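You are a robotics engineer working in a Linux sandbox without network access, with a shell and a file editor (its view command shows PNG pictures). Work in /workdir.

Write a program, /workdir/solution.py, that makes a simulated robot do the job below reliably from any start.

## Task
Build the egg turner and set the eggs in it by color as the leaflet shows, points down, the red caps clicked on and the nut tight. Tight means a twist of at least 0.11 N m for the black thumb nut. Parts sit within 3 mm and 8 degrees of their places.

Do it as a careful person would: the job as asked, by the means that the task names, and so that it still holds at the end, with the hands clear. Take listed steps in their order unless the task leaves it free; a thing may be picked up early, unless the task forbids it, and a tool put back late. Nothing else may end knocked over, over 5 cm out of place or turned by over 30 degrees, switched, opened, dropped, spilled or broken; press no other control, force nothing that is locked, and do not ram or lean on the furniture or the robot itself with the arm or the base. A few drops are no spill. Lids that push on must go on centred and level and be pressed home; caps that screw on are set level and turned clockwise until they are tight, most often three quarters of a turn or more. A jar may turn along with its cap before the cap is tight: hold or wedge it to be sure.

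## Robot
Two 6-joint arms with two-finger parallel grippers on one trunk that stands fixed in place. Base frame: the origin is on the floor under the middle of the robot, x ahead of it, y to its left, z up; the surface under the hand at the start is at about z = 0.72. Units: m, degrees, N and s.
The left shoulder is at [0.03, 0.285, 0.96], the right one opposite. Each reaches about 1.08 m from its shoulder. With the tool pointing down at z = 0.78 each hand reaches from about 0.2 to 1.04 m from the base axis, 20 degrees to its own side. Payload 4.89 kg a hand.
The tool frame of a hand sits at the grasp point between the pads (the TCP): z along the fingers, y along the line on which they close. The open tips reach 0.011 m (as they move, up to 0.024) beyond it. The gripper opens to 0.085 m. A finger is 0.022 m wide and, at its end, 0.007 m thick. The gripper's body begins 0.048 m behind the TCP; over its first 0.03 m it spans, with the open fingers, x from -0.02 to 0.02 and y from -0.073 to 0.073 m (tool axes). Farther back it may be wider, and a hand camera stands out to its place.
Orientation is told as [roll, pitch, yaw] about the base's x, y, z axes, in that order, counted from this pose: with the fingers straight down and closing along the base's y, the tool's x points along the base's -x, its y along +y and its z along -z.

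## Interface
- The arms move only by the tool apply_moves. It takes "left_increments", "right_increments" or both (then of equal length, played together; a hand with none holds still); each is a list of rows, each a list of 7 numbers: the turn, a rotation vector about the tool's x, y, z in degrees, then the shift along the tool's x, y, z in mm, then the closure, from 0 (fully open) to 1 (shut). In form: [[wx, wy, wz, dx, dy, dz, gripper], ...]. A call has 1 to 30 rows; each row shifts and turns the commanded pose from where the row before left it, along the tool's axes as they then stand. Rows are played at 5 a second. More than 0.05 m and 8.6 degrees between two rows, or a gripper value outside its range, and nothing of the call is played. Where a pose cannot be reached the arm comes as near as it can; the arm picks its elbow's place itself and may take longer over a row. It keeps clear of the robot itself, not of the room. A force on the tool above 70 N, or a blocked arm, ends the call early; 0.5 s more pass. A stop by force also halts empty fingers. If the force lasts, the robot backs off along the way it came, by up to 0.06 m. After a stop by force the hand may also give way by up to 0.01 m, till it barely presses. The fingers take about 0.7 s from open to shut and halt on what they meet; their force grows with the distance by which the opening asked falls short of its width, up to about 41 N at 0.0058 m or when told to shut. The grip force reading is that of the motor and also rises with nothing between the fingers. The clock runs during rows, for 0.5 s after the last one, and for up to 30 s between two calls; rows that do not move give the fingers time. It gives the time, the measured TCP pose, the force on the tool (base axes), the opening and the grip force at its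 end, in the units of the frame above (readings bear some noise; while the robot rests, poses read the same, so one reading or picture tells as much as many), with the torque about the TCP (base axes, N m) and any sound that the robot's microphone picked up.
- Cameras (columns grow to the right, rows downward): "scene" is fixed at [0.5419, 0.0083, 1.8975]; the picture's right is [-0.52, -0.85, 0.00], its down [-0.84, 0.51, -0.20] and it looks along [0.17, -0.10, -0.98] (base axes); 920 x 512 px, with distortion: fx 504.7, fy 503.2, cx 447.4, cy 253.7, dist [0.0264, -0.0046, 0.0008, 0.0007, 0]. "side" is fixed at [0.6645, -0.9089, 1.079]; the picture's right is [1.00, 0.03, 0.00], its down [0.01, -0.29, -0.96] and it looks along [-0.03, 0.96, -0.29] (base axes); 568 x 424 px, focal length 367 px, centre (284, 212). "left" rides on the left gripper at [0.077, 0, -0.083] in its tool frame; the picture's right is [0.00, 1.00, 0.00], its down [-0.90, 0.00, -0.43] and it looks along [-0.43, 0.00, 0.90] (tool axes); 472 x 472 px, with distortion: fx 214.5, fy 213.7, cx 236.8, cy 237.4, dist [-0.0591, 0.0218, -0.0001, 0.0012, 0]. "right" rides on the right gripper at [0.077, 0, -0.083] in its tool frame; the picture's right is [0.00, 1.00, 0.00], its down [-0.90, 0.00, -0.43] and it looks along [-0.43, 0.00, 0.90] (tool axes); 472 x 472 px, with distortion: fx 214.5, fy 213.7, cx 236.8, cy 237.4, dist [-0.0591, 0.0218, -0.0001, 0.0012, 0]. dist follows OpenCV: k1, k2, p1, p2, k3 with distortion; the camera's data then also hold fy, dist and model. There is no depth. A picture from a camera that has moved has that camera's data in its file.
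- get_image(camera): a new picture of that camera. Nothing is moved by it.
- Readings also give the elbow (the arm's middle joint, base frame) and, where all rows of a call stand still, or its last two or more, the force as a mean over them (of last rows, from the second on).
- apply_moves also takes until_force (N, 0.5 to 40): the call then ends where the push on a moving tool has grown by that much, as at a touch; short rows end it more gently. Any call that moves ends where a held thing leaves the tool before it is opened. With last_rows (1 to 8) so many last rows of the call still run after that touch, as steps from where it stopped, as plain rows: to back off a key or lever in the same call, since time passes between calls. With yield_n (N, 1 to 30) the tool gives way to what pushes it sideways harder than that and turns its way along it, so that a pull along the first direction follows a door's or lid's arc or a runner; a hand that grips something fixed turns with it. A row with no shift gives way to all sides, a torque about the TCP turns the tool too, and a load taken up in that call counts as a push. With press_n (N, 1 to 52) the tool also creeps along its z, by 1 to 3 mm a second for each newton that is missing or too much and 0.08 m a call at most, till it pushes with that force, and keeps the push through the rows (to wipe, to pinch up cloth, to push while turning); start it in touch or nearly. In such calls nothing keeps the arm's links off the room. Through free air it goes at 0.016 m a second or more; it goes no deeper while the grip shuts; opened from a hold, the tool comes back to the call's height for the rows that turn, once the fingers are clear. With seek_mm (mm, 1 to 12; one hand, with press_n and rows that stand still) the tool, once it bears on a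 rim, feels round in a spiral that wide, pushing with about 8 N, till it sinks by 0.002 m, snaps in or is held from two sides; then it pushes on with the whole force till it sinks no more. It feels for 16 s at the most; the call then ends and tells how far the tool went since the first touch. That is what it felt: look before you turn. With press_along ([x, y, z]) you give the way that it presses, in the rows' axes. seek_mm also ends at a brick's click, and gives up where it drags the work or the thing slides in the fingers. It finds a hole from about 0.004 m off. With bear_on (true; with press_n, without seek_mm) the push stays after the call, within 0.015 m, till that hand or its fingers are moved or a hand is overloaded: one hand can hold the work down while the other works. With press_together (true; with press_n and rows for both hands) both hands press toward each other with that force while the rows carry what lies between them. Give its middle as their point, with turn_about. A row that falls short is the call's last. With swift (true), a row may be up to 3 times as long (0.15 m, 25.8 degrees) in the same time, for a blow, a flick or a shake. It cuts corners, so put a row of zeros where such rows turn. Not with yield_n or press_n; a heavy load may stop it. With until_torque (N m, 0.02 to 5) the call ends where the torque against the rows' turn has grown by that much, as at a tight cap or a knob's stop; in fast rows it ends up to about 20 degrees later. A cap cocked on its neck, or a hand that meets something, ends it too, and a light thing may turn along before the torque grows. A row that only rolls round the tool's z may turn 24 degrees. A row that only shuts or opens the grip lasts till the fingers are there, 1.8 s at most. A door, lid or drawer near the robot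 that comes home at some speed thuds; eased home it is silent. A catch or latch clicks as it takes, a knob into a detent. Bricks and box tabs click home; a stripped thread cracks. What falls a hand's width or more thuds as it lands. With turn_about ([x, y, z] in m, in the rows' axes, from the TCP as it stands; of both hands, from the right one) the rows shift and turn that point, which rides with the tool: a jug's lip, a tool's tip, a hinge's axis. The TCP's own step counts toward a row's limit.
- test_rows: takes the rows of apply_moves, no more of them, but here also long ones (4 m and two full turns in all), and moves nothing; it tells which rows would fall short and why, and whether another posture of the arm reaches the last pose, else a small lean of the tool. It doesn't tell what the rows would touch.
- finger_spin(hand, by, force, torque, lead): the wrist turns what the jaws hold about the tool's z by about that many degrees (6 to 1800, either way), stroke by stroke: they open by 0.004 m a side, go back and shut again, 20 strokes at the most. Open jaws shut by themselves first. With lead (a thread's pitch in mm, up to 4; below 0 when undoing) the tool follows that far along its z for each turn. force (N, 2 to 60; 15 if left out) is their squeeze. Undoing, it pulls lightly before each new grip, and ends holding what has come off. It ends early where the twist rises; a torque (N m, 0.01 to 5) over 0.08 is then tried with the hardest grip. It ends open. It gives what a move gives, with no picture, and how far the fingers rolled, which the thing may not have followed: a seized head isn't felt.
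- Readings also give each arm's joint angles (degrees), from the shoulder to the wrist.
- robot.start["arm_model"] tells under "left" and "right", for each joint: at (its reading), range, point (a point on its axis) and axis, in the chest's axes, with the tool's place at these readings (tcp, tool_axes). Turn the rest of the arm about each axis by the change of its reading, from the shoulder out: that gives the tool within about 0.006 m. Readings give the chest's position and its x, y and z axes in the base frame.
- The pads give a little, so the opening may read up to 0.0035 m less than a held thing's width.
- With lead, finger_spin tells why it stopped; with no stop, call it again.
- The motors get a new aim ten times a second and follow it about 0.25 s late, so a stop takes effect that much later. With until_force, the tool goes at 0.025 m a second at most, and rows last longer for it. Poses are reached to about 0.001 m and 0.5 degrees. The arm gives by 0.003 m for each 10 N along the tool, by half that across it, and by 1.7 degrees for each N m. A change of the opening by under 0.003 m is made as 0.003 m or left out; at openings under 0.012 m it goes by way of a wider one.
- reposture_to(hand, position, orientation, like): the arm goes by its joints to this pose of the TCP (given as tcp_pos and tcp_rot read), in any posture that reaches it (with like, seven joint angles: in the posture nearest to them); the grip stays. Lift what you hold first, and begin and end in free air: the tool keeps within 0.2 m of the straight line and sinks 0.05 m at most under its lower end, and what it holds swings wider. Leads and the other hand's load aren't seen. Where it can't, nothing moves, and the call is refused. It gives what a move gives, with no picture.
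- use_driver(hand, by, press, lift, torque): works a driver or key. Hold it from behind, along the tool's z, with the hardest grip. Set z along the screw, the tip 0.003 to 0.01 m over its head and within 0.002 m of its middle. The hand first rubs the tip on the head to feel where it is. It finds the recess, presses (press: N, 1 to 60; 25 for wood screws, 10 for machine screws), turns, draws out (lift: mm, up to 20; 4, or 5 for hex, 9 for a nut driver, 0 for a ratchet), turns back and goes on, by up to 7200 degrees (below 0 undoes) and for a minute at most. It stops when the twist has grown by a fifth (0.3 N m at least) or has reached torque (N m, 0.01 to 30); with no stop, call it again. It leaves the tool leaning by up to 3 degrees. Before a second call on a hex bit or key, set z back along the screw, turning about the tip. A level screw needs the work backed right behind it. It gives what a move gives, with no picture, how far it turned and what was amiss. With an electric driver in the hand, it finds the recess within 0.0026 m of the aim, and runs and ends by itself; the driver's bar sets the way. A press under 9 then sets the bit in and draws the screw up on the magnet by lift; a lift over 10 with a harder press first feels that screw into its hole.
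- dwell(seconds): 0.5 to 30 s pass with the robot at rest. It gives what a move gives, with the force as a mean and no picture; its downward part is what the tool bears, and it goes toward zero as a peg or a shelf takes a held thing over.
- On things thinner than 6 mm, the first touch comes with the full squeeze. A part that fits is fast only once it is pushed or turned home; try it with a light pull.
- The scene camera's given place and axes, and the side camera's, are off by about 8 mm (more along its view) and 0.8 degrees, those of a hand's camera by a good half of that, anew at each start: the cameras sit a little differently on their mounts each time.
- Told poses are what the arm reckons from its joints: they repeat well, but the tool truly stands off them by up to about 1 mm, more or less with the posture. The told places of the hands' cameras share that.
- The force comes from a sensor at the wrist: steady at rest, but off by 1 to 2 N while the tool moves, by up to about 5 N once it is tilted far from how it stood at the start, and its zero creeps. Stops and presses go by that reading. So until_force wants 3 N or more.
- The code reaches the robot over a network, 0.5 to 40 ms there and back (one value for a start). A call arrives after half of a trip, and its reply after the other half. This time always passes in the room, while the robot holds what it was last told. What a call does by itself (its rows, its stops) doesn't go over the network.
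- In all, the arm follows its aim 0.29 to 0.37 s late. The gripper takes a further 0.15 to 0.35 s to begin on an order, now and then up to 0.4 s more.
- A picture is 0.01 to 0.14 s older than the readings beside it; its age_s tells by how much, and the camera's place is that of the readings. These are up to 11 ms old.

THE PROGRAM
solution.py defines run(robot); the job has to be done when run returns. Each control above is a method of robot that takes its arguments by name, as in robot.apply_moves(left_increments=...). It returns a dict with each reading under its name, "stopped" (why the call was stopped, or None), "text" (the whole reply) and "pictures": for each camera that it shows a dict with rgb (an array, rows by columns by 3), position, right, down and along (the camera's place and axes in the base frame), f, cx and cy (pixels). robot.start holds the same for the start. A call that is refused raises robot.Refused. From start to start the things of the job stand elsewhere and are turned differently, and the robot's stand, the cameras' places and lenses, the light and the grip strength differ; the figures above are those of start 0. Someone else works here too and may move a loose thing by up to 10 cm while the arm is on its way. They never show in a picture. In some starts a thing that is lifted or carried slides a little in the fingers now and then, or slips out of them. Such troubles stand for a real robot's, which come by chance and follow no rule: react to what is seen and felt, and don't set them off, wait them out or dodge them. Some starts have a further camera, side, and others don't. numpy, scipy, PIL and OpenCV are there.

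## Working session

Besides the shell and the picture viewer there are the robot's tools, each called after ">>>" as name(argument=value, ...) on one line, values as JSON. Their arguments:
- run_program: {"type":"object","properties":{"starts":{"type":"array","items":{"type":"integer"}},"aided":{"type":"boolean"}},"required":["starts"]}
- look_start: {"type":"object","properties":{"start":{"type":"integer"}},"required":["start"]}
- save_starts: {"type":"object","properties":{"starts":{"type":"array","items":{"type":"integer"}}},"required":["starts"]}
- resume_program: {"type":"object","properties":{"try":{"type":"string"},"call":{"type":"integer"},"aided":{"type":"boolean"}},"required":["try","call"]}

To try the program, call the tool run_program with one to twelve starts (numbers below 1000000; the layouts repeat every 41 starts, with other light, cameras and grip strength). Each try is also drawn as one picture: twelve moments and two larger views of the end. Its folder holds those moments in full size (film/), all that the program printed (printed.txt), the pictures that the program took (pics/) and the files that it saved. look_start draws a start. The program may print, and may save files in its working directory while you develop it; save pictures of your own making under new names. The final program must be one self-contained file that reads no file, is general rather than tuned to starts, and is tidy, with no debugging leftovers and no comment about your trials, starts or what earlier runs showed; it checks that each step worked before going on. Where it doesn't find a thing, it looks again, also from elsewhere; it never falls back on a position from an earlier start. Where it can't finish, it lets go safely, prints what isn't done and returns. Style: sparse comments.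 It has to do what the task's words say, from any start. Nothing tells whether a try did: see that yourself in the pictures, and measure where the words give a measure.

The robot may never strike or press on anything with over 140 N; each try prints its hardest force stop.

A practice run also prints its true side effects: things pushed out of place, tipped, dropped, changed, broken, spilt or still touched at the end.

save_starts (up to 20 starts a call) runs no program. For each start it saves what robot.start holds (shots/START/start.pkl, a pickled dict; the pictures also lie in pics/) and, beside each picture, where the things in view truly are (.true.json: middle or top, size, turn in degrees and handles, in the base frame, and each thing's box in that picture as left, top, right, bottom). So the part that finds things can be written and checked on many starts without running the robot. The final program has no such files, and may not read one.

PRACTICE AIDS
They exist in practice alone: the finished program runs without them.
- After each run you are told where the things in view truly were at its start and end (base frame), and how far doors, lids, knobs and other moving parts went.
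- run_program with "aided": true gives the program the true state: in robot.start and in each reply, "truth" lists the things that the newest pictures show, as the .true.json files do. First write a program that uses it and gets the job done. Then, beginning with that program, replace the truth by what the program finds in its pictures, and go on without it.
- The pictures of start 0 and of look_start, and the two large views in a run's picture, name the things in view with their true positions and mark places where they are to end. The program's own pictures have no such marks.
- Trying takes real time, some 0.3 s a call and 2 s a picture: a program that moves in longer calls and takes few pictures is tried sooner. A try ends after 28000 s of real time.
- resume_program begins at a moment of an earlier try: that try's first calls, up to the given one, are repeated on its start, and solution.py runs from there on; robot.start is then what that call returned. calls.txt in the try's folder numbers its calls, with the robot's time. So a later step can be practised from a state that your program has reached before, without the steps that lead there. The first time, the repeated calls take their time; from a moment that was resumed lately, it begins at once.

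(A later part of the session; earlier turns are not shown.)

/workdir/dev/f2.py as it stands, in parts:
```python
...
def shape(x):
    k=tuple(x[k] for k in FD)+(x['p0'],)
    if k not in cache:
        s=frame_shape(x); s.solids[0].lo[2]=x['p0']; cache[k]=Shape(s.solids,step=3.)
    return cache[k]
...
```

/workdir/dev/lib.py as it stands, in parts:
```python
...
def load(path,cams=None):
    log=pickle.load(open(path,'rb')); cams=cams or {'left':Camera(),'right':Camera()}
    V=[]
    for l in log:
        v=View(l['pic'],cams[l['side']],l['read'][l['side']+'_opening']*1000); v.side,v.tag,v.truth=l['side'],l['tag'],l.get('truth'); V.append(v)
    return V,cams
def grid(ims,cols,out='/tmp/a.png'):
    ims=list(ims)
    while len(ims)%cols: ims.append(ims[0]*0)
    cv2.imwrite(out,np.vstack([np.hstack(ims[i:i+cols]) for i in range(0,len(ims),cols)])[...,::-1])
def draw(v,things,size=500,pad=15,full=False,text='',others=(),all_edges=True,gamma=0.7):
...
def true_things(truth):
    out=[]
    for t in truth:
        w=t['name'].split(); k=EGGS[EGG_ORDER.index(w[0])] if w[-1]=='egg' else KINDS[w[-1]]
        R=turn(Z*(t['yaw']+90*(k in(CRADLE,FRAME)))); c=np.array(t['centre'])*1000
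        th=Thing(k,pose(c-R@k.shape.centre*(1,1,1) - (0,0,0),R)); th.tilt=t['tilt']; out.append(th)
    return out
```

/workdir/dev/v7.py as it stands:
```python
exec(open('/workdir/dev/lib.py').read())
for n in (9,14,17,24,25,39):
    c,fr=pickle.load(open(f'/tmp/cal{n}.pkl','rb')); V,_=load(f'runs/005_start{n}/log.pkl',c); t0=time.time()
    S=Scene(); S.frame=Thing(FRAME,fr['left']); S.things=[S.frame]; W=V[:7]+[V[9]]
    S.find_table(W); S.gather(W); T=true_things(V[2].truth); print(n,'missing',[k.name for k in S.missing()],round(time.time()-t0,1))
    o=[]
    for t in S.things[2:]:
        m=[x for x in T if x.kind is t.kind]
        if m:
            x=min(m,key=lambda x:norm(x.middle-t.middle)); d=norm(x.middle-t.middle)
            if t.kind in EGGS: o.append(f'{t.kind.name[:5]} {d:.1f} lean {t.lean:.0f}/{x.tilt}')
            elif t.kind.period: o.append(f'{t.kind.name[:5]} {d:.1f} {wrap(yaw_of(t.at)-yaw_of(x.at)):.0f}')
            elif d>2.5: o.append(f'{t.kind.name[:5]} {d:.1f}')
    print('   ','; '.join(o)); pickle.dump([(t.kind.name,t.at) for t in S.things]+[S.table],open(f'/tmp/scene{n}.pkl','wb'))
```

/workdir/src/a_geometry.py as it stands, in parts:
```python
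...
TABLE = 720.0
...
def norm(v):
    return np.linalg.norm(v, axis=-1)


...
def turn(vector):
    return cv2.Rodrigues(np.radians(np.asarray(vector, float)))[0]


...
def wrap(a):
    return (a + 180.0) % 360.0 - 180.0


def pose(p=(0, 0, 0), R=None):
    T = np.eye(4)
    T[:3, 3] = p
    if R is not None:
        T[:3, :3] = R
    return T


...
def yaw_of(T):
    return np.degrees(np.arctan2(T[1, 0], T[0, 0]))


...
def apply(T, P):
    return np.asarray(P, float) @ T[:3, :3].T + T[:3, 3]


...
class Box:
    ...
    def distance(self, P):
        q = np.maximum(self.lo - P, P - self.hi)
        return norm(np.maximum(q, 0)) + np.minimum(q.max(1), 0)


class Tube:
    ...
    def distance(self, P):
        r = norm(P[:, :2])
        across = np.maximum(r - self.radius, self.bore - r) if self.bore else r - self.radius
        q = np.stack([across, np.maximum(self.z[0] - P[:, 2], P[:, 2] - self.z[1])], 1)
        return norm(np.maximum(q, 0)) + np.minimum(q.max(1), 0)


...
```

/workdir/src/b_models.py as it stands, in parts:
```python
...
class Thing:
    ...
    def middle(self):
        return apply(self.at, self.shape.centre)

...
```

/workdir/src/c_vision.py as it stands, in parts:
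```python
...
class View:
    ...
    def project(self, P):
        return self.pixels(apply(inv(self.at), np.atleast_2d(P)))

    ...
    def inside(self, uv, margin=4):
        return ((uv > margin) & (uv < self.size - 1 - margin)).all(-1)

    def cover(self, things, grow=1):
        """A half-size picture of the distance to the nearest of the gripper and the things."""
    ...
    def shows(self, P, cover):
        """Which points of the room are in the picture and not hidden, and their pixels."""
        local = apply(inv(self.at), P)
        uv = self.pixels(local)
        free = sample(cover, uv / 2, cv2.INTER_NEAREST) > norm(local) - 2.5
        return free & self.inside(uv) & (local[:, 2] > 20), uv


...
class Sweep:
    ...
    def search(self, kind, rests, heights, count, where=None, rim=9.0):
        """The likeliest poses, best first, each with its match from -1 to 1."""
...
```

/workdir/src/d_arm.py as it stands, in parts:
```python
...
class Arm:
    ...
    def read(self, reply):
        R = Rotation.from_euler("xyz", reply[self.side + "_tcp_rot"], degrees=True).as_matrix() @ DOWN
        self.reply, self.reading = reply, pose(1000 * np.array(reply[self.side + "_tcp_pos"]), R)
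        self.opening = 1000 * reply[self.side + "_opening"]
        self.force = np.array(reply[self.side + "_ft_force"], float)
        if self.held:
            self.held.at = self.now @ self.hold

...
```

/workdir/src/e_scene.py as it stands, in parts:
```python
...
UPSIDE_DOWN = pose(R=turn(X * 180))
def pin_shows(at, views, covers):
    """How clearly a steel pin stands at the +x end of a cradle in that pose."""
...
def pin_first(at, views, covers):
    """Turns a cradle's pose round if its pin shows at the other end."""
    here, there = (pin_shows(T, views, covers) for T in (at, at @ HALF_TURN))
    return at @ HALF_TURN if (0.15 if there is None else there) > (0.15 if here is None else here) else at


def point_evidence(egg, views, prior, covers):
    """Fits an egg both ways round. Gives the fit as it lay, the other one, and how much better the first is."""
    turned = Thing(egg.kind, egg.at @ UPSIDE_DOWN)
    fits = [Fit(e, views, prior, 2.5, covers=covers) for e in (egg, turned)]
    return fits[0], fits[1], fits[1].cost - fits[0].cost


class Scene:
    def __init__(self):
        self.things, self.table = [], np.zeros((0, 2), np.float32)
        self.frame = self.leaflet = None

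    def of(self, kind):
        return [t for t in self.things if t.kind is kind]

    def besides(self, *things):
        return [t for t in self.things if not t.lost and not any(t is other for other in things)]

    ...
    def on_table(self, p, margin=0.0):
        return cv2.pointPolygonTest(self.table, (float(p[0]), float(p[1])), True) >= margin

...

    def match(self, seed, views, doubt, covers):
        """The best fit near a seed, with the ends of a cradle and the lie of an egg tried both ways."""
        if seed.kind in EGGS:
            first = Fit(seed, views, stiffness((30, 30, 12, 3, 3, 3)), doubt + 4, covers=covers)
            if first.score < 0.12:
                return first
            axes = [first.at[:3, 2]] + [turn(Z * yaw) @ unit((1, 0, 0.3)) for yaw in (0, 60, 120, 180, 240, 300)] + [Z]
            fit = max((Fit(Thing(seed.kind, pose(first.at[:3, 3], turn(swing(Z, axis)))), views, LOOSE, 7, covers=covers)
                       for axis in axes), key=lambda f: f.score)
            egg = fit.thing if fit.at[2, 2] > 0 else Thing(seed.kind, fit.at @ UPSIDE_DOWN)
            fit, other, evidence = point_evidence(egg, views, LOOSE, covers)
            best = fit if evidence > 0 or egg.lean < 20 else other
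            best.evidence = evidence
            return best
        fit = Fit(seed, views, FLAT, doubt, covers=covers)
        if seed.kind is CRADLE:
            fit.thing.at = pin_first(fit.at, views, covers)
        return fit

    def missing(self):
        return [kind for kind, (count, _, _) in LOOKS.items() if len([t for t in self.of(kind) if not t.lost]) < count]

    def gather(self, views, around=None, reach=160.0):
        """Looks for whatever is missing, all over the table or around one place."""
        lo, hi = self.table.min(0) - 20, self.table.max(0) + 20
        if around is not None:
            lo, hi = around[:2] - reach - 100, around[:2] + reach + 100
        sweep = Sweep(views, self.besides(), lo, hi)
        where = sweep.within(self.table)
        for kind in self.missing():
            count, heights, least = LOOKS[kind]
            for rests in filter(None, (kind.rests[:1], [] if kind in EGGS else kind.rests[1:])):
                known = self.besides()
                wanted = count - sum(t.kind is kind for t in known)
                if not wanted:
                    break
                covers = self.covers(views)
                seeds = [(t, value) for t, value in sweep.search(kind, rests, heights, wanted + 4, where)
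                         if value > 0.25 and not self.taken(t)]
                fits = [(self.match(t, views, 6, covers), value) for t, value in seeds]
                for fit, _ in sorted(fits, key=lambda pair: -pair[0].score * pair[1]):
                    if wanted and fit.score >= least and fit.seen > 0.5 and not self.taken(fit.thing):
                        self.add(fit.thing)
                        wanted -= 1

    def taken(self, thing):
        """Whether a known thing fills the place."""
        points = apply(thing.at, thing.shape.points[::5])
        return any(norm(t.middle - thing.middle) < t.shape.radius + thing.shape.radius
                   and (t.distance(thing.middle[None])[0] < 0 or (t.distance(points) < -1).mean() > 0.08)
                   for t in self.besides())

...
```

View /tmp/a.png

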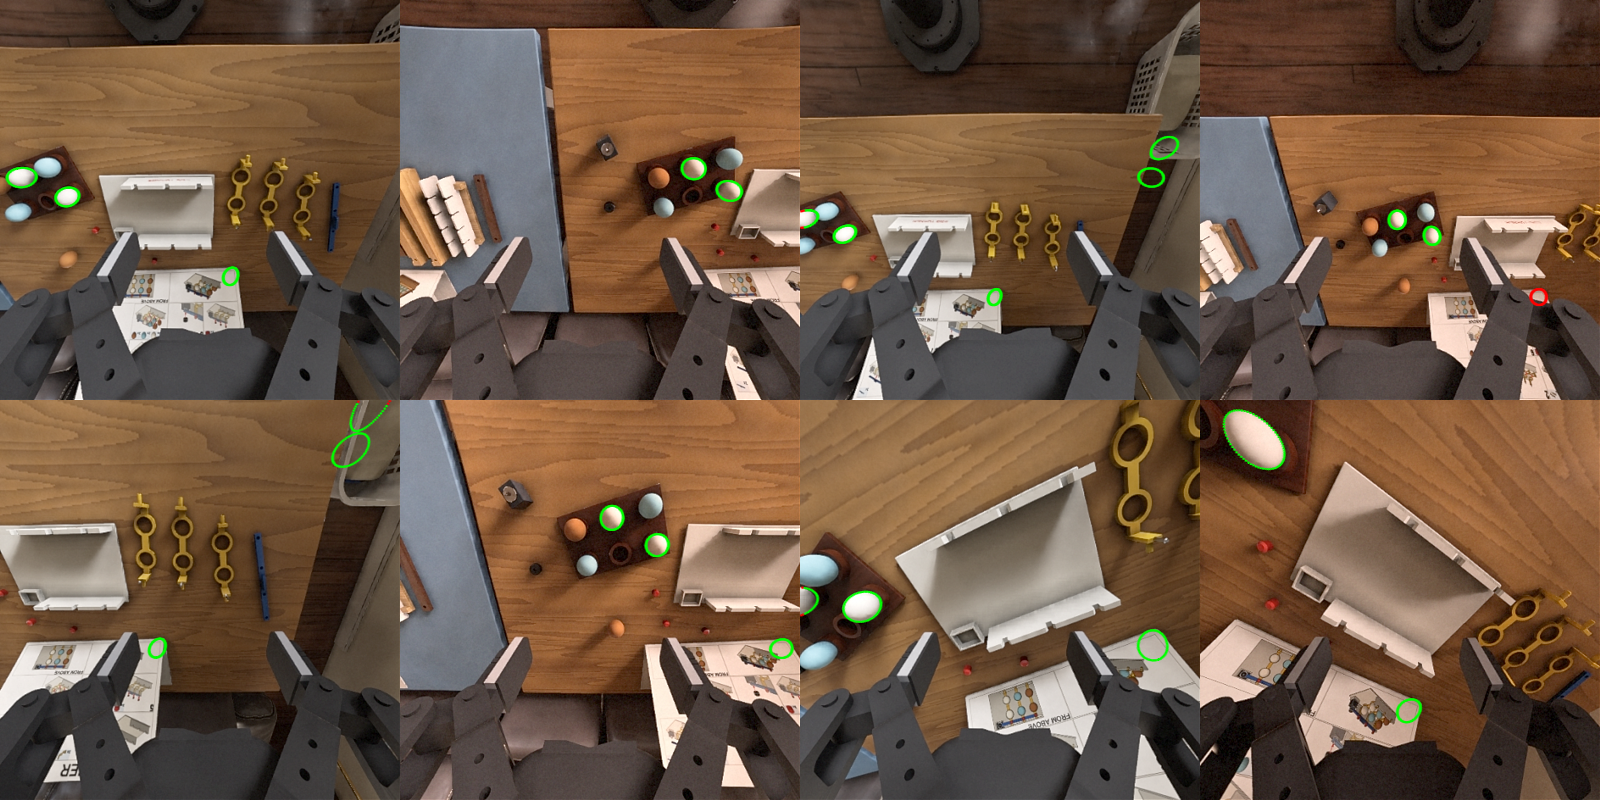

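```bash
cd /workdir; cat runs/006_start0/printed.txt | cut -c1-600; ls runs/006_start0 runs/006_start0/pics | head -30; head -12 runs/006_start0/calls.txt | cut -c1-250; df -h /workdir /tmp | cat; python3 - <<'EOF'
import pickle,cv2,glob,numpy as np
L=pickle.load(open('runs/006_start0/log.pkl','rb'))
fs=sorted(glob.glob('runs/006_start0/pics/*.png')); print(fs[:8])
for f in fs[:7]:
    im=cv2.imread(f)[...,::-1]; print(f,im.shape==L[0]['pic']['rgb'].shape and np.abs(im.astype(int)-L[0]['pic']['rgb']).max())
print(L[0]['read'].keys(), {k:v for k,v in L[0]['pic'].items() if k!='rgb'})
S=pickle.load(open('shots/0/start.pkl','rb')); print(S.keys())
import json; print(open('shots/0/pics/'+[f for f in __import__('os').listdir('shots/0/pics') if 'scene.true' in f][0]).read()[:900])
EOF
```

```text
cradle grip [742.2 209.3 753.2] F [-1.1  0.5 13.3] open 0.0 31.2 None None 9.8
cradle set [790.2 -35.  762.9] F [-0.1  0.7  0.3] open 0.0 33.0 None None 16.2
[790.1 -35.1 766.5]
cradle grip [817.  304.8 746.7] F [-0.1  0.8  0.3] open 14.0 40.4 None None 25.7
cradle set [790.5  34.6 766.7] F [-0.3  1.   1. ] open 14.0 40.8 stopped in row 5 (left hand): the force on the tool changed by as much as was asked; the commanded pose now lies on the row's line, as far along as the tool got None 32.6
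[790.1  34.9 766.5]
cradle grip [724.6 503.7 747.5] F [0.  0.  0.3] open 14.0 41.2 None None 42.4
cradle set [789.8 104.9 767.5] F [0.  0.3 1. ] open 14.0 40.8 stopped in row 5 (left hand): the force on the tool changed by as much as was asked; the commanded pose now lies on the row's line, as far along as the tool got None 49.9
[790.1 104.9 766.5]
bar grip [922.1 406.2 754. ] F [-0.4  0.7  1.3] open 6.0 39.4 None None 59.2
-82 (np.float64(-43.77538243123274), np.float64(-81.82089353988165))
98 (np.float64(-43.77538243123274), np.float64(98.17910646011835))
8 (np.float64(-43.77538243123274), np.float64(8.179106460118346))
188 (np.float64(-43.77538243123274), np.float64(-171.82089353988164))
motor grip [ 977.9 -297.   781.7] F [ 0.3 -0.1  0.2] open 0.0 31.0 None None 73.5
motor set [ 865.5 -105.3  769.1] F [0.1 0.  0.5] open 0.0 31.3 None None 79.9
[ 865.9 -106.1  771. ]
bar set [864.2  -0.2 837.3] F [-0.3  0.7  1.5] open 6.0 39.6 stopped in row 5 (left hand): the force on the tool changed by as much as was asked; the commanded pose now lies on the row's line, as far along as the tool got None 93.6
[865.1  -0.1 819.4]
time_s: 93.6
left_tcp_pos: [0.864, 0.0001, 0.8372]
left_tcp_rot: [0.3, 0.0, 89.8]
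left_ft_force: [-0.3, 0.7, 1.5]
left_torque: [-0.05, -0.08, 0.01]
left_opening: 0.006
left_finger_force: 39.6
left_joint angles: [19.0, 72.9, 0.0, 17.9, 90.5, 89.9, 108.8]
left_elbow: [0.4418, 0.2811, 1.0849]
right_tcp_pos: [0.7499, -0.42, 0.9507]
right_tcp_rot: [0.1, -0.1, -0.2]
right_ft_force: [0.2, -0.2, 0.2]
right_torque: [0.02, 0.03, -0.01]
right_opening: 0.0455
right_finger_force: 0.0
right_joint angles: [-11.2, 29.5, 0.0, 81.1, 110.7, 89.9, -11.1]
right_elbow: [0.266, -0.4539, 1.3299]
left joints allow a turn about the tool's z of: [280.0, -60.0]
chest position: [0.0001, -0.0, 0.9599]
chest axes: [[1.0, 0.0, 0.0], [0.0, 1.0, 0.0], [0.0, 0.0, 1.0]]
stopped in row 5 (left hand): the force on the tool changed by as much as was asked; the commanded pose now lies on the row's line, as far along as the tool got
runs/006_start0:
calls.txt
film
film.png
log.pkl
pics
printed.txt
solution.py

runs/006_start0/pics:
000_left.json
000_left.png
000_right.json
000_right.png
000_scene.json
000_scene.png
000_side.json
000_side.png
004_left.json
004_left.png
010_left.json
010_left.png
012_left.json
012_left.png
016_left.json
016_left.png
019_left.json
019_left.png
022_left.json
022_left.png
1 2.4 s apply_moves
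2 5.5 s apply_moves
3 5.5 s get_image
4 6.8 s apply_moves
5 7.7 s apply_moves
6 9.8 s apply_moves
7 10.8 s apply_moves
8 10.8 s get_image
9 13.5 s apply_moves
10 13.6 s get_image
11 14.5 s apply_moves
12 16.2 s apply_moves
Filesystem      Size  Used Avail Use% Mounted on
/dev/vda        252G  1.9G   80G   3% /
/dev/vda        252G  1.9G   80G   3% /
['runs/006_start0/pics/000_left.png', 'runs/006_start0/pics/000_right.png', 'runs/006_start0/pics/000_scene.png', 'runs/006_start0/pics/000_side.png', 'runs/006_start0/pics/004_left.png', 'runs/006_start0/pics/010_left.png', 'runs/006_start0/pics/012_left.png', 'runs/006_start0/pics/016_left.png']
runs/006_start0/pics/000_left.png 251
runs/006_start0/pics/000_right.png 246
runs/006_start0/pics/000_scene.png False
runs/006_start0/pics/000_side.png False
runs/006_start0/pics/004_left.png 0
runs/006_start0/pics/010_left.png 214
runs/006_start0/pics/012_left.png 252
dict_keys(['stopped', 'text', 'time_s', 'left_tcp_pos', 'left_tcp_rot', 'left_ft_force', 'left_torque', 'left_opening', 'left_finger_force', 'left_joint angles', 'left_elbow', 'right_tcp_pos', 'right_tcp_rot', 'right_ft_force', 'right_torque', 'right_opening', 'right_finger_force', 'right_joint angles', 'right_elbow', "left joints allow a turn about the tool's z of", 'chest position', 'chest axes']) {'position': array([0.6654, 0.2145, 0.9014]), 'right': array([0.0683, 0.9976, 0.0027]), 'down': array([ 0.8997, -0.0628,  0.4321]), 'along': array([ 0.4313, -0.027 , -0.9018]), 'f': 214.5, 'cx': 236.8, 'cy': 237.4, 'fy': 213.7, 'dist': array([-0.0591,  0.0218, -0.0001,  0.0012,  0.    ]), 'model': 'radial', 'age_s': 0.131}
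dict_keys(['stopped', 'text', 'time_s', 'left_tcp_pos', 'left_tcp_rot', 'left_ft_force', 'left_torque', 'left_opening', 'left_finger_force', 'left_joint angles', 'left_elbow', 'right_tcp_pos', 'right_tcp_rot', 'right_ft_force', 'right_torque', 'right_opening', 'right_finger_force', 'right_joint angles', 'right_elbow', 'chest position', 'chest axes', 'pictures', 'arm_model'])
{"time_s": 0.0, "things": [{"name": "yellow egg cradle", "centre": [0.742, 0.21, 0.752], "size": [0.046, 0.188, 0.064], "yaw": -94.0, "tilt": 0, "foot_top_z": [0.72, 0.784], "box": [303, 298, 345, 373]}, {"name": "yellow egg cradle", "centre": [0.818, 0.305, 0.752], "size": [0.046, 0.188, 0.064], "yaw": -86.0, "tilt": 0, "foot_top_z": [0.72, 0.784], "box": [246, 295, 296, 365]}, {"name": "yellow egg cradle", "centre": [0.726, 0.503, 0.752], "size": [0.046, 0.188, 0.064], "yaw": -79.0, "tilt": 0, "foot_top_z": [0.72, 0.784], "box": [178, 381, 240, 450]}, {"name": "turner motor", "centre": [1.02, -0.289, 0.758], "size": [0.04, 0.03, 0.076], "yaw": 98.0, "tilt": 0, "foot_top_z": [0.72, 0.796], "box": [434, 117, 454, 144]}, {"name": "blue link bar", "centre": [0.922, 0.406, 0.731], "size": [0.228, 0.014, 0.022], "yaw": -167.0, "tilt": 0, "foot_top_z": [0.72, 0.742], "box": [179, 280, 249, 35
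```

```bash
cd /workdir; python3 - <<'EOF'
import re
s=open('src/e_scene.py').read()
a=s.index('def point_evidence'); b=s.index('class Scene')
s=s[:a]+'''def fit_egg(seed, views, doubt, covers):
    """Tries an egg as it was seeded and, unless that fits well upright, lying every way and both ways round."""
    first = Fit(seed, views, LOOSE, doubt + 4, covers=covers)
    if first.score < 0.12 or (first.score > 0.65 and first.thing.lean < 12):
        return first
    starts = [pose(first.at[:3, 3], turn(Z * yaw) @ turn(Y * 80)) for yaw in (0, 60, 120)]
    fits = [first] + [Fit(Thing(seed.kind, at), views, LOOSE, 7, covers=covers) for at in starts]
    at = max(fits, key=lambda f: f.score).at
    fits = [Fit(Thing(seed.kind, T), views, LOOSE, 2.5, covers=covers) for T in (at, at @ UPSIDE_DOWN)]
    return min(fits, key=lambda f: f.cost + 0.1 * (f.thing.lean > 150))


'''+s[b:]
a=s.index('    def match('); b=s.index('    def missing')
s=s[:a]+'''    def match(self, seed, views, doubt, covers):
        """The best fit near a seed, in the views that show it from nearest."""
        order = sorted(range(len(views)), key=lambda k: norm(views[k].eye - seed.middle)
                       + 1000 * (views[k].shows(apply(seed.at, seed.shape.points[::9]), covers[k])[0].mean() < 0.4))
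        views, covers = ([each[k] for k in order[:4]] for each in (views, covers))
        if seed.kind in EGGS:
            return fit_egg(seed, views, doubt, covers)
        fit = Fit(seed, views, FLAT, doubt, covers=covers)
        if seed.kind is CRADLE:
            fit.thing.at = pin_first(fit.at, views, covers)
        return fit

'''+s[b:]
s=s.replace('''                seeds = [(t, value) for t, value in sweep.search(kind, rests, heights, wanted + 4, where)
                         if value > 0.25 and not self.taken(t)]
                fits = [(self.match(t, views, 6, covers), value) for t, value in seeds]
''','''                seeds = [(self.supported(t), value) for t, value in sweep.search(kind, rests, heights, wanted + 4, where)]
                fits = [(self.match(t, views, 6, covers), value) for t, value in seeds if value > 0.25 and not self.taken(t)]
''')
a=s.index('    def taken('); b=s.index('    def add')
s=s[:a]+'''    def supported(self, seed):
        """Lifts an egg that is seeded over a cup into that cup."""
        for board in self.of(BOARD) if seed.kind in EGGS else ():
            for cup in apply(board.at, [(*xy, EGG_IN_CUP) for xy in CUPS]):
                if norm((cup - seed.middle)[:2]) < 20:
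                    return Thing(seed.kind, pose(cup))
        return seed

    def taken(self, thing):
        """Whether a thing can't be there: off the table, in it, or where a known thing is."""
        points, size = apply(thing.at, thing.shape.points[::5]), (thing.shape.hi - thing.shape.lo).min()
        if not self.on_table(thing.middle) or points[:, 2].min() < TABLE - 5:
            return True
        return any(norm(t.middle - thing.middle) < t.shape.radius + thing.shape.radius
                   and (t.distance(thing.middle[None])[0] < min(13, 0.3 * size) or (t.distance(points) < -1).mean() > 0.08)
                   for t in self.besides())

'''+s[b:]
open('src/e_scene.py','w').write(s)
EOF
python3 dev/v7.py
```

```text
9 missing [] 9.6
    egg b 0.8 180; cradl 0.2 0; cradl 0.1 0; cradl 0.8 -0; link  0.9 0; motor 1.0 -179; white 0.7 lean 1/0; white 0.6 lean 1/0; blue  0.8 lean 3/0; blue  0.8 lean 2/0; brown 0.5 lean 1/0; brown 2.4 lean 4/0
14 missing [] 9.3
    egg b 0.7 180; cradl 0.8 -0; cradl 0.2 0; cradl 0.9 -0; link  0.7 180; motor 1.0 -2; white 1.2 lean 2/0; white 0.7 lean 42/39; blue  1.4 lean 2/0; blue  0.4 lean 0/0; brown 1.1 lean 1/0; brown 0.9 lean 3/0
17 missing [] 9.0
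    cradl 0.5 0; cradl 3.2 -177; cradl 7.0 0; link  0.3 -180; motor 4.9 9; white 0.8 lean 2/0; white 1.2 lean 1/0; blue  0.6 lean 2/0; blue  1.3 lean 3/0; brown 1.3 lean 0/0; brown 1.1 lean 4/0
24 missing [] 10.2
    cradl 0.4 1; cradl 0.7 0; cradl 0.2 -1; link  0.9 -180; motor 0.6 0; white 1.5 lean 1/0; white 1.1 lean 5/0; blue  1.2 lean 2/0; blue  1.5 lean 2/0; brown 1.1 lean 2/0; brown 1.4 lean 3/0
25 missing [] 11.9
    egg b 1.9 180; cradl 0.5 -0; cradl 0.4 -0; cradl 0.5 -180; link  1.1 179; motor 1.8 -1; white 1.1 lean 1/0; white 1.5 lean 84/83; blue  2.1 lean 2/0; blue  0.8 lean 3/0; brown 1.6 lean 5/0; brown 0.9 lean 74/113
39 missing [] 10.3
    cradl 0.4 -0; cradl 0.6 -0; cradl 0.9 0; link  1.4 -180; motor 1.4 -0; white 0.3 lean 2/0; white 0.3 lean 4/0; blue  0.8 lean 5/0; blue  0.9 lean 105/104; brown 0.2 lean 0/0; brown 0.4 lean 5/0
```

```bash
cd /workdir; cat > dev/v10.py <<'EOF'
exec(open('/workdir/dev/lib.py').read())
ims=[]
byname={k.name:k for k in [FRAME,LEAFLET,*LOOKS]}
for n,kinds in ((17,(CRADLE,MOTOR)),(25,(CRADLE,))):
    c,fr=pickle.load(open(f'/tmp/cal{n}.pkl','rb')); V,_=load(f'runs/005_start{n}/log.pkl',c)
    W=V[:7]+[V[9]]; things=[Thing(byname[a],b) for a,b in pickle.load(open(f'/tmp/scene{n}.pkl','rb'))[:-1]]
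    print([[ (t['centre'],t['yaw']) for t in v.truth if 'cradle' in t['name'] or 'motor' in t['name']] for v in (V[2],V[6])])
    for t in things:
        if t.kind in kinds:
            x=min([x for x in true_things(V[2].truth) if x.kind is t.kind],key=lambda x:norm(x.middle-t.middle))
            if norm(x.middle-t.middle)>2 or (t.kind is CRADLE and abs(wrap(yaw_of(t.at)-yaw_of(x.at)))>90):
                vs=sorted(W,key=lambda v:norm(v.eye-t.middle)+1000*(not v.inside(v.project(t.middle))[0]))[:4]
                ims+=[draw(v,[t],size=380,others=things,all_edges=False) for v in vs]
                if t.kind is CRADLE: print(n,[ [pin_shows(T,[v],[v.cover([o for o in things if o is not t])]) for T in (t.at,t.at@HALF_TURN)] for v in vs])
grid(ims,4)
EOF
python3 dev/v10.py
```

```text
[[([0.661, 0.254, 0.752], 95.0), ([0.918, 0.356, 0.752], -100.0), ([0.844, 0.442, 0.752], 94.0), ([0.867, -0.478, 0.758], 17.0)], [([0.661, 0.254, 0.752], 95.0), ([0.918, 0.356, 0.752], -100.0), ([0.844, 0.442, 0.752], 94.0), ([0.867, -0.478, 0.758], 17.0)]]
17 [[np.float64(0.03292535964967228), None], [np.float64(0.03278664472177856), np.float64(1.2805276180770106e-05)], [np.float64(0.05722226670359485), np.float64(0.046155357732220945)], [np.float64(0.018415696115383514), np.float64(0.03028109237898084)]]
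17 [[np.float64(0.013854705297218687), np.float64(0.0013112447928229362)], [None, None], [np.float64(0.01895631201074759), None], [np.float64(0.023620351098323625), np.float64(0.002430606265997337)]]
[[([0.887, 0.23, 0.752], 60.0), ([0.835, 0.526, 0.752], -114.0), ([0.746, 0.367, 0.752], 84.0), ([0.877, -0.184, 0.758], 36.0)], [([0.887, 0.23, 0.752], 60.0), ([0.835, 0.526, 0.752], -114.0), ([0.746, 0.367, 0.752], 84.0), ([0.877, -0.184, 0.758], 36.0)]]
25 [[np.float64(0.09442852202921913), np.float64(0.03125415914538884)], [None, np.float64(0.07812911409563597)], [np.float64(0.15778257536329018), None], [None, None]]
```

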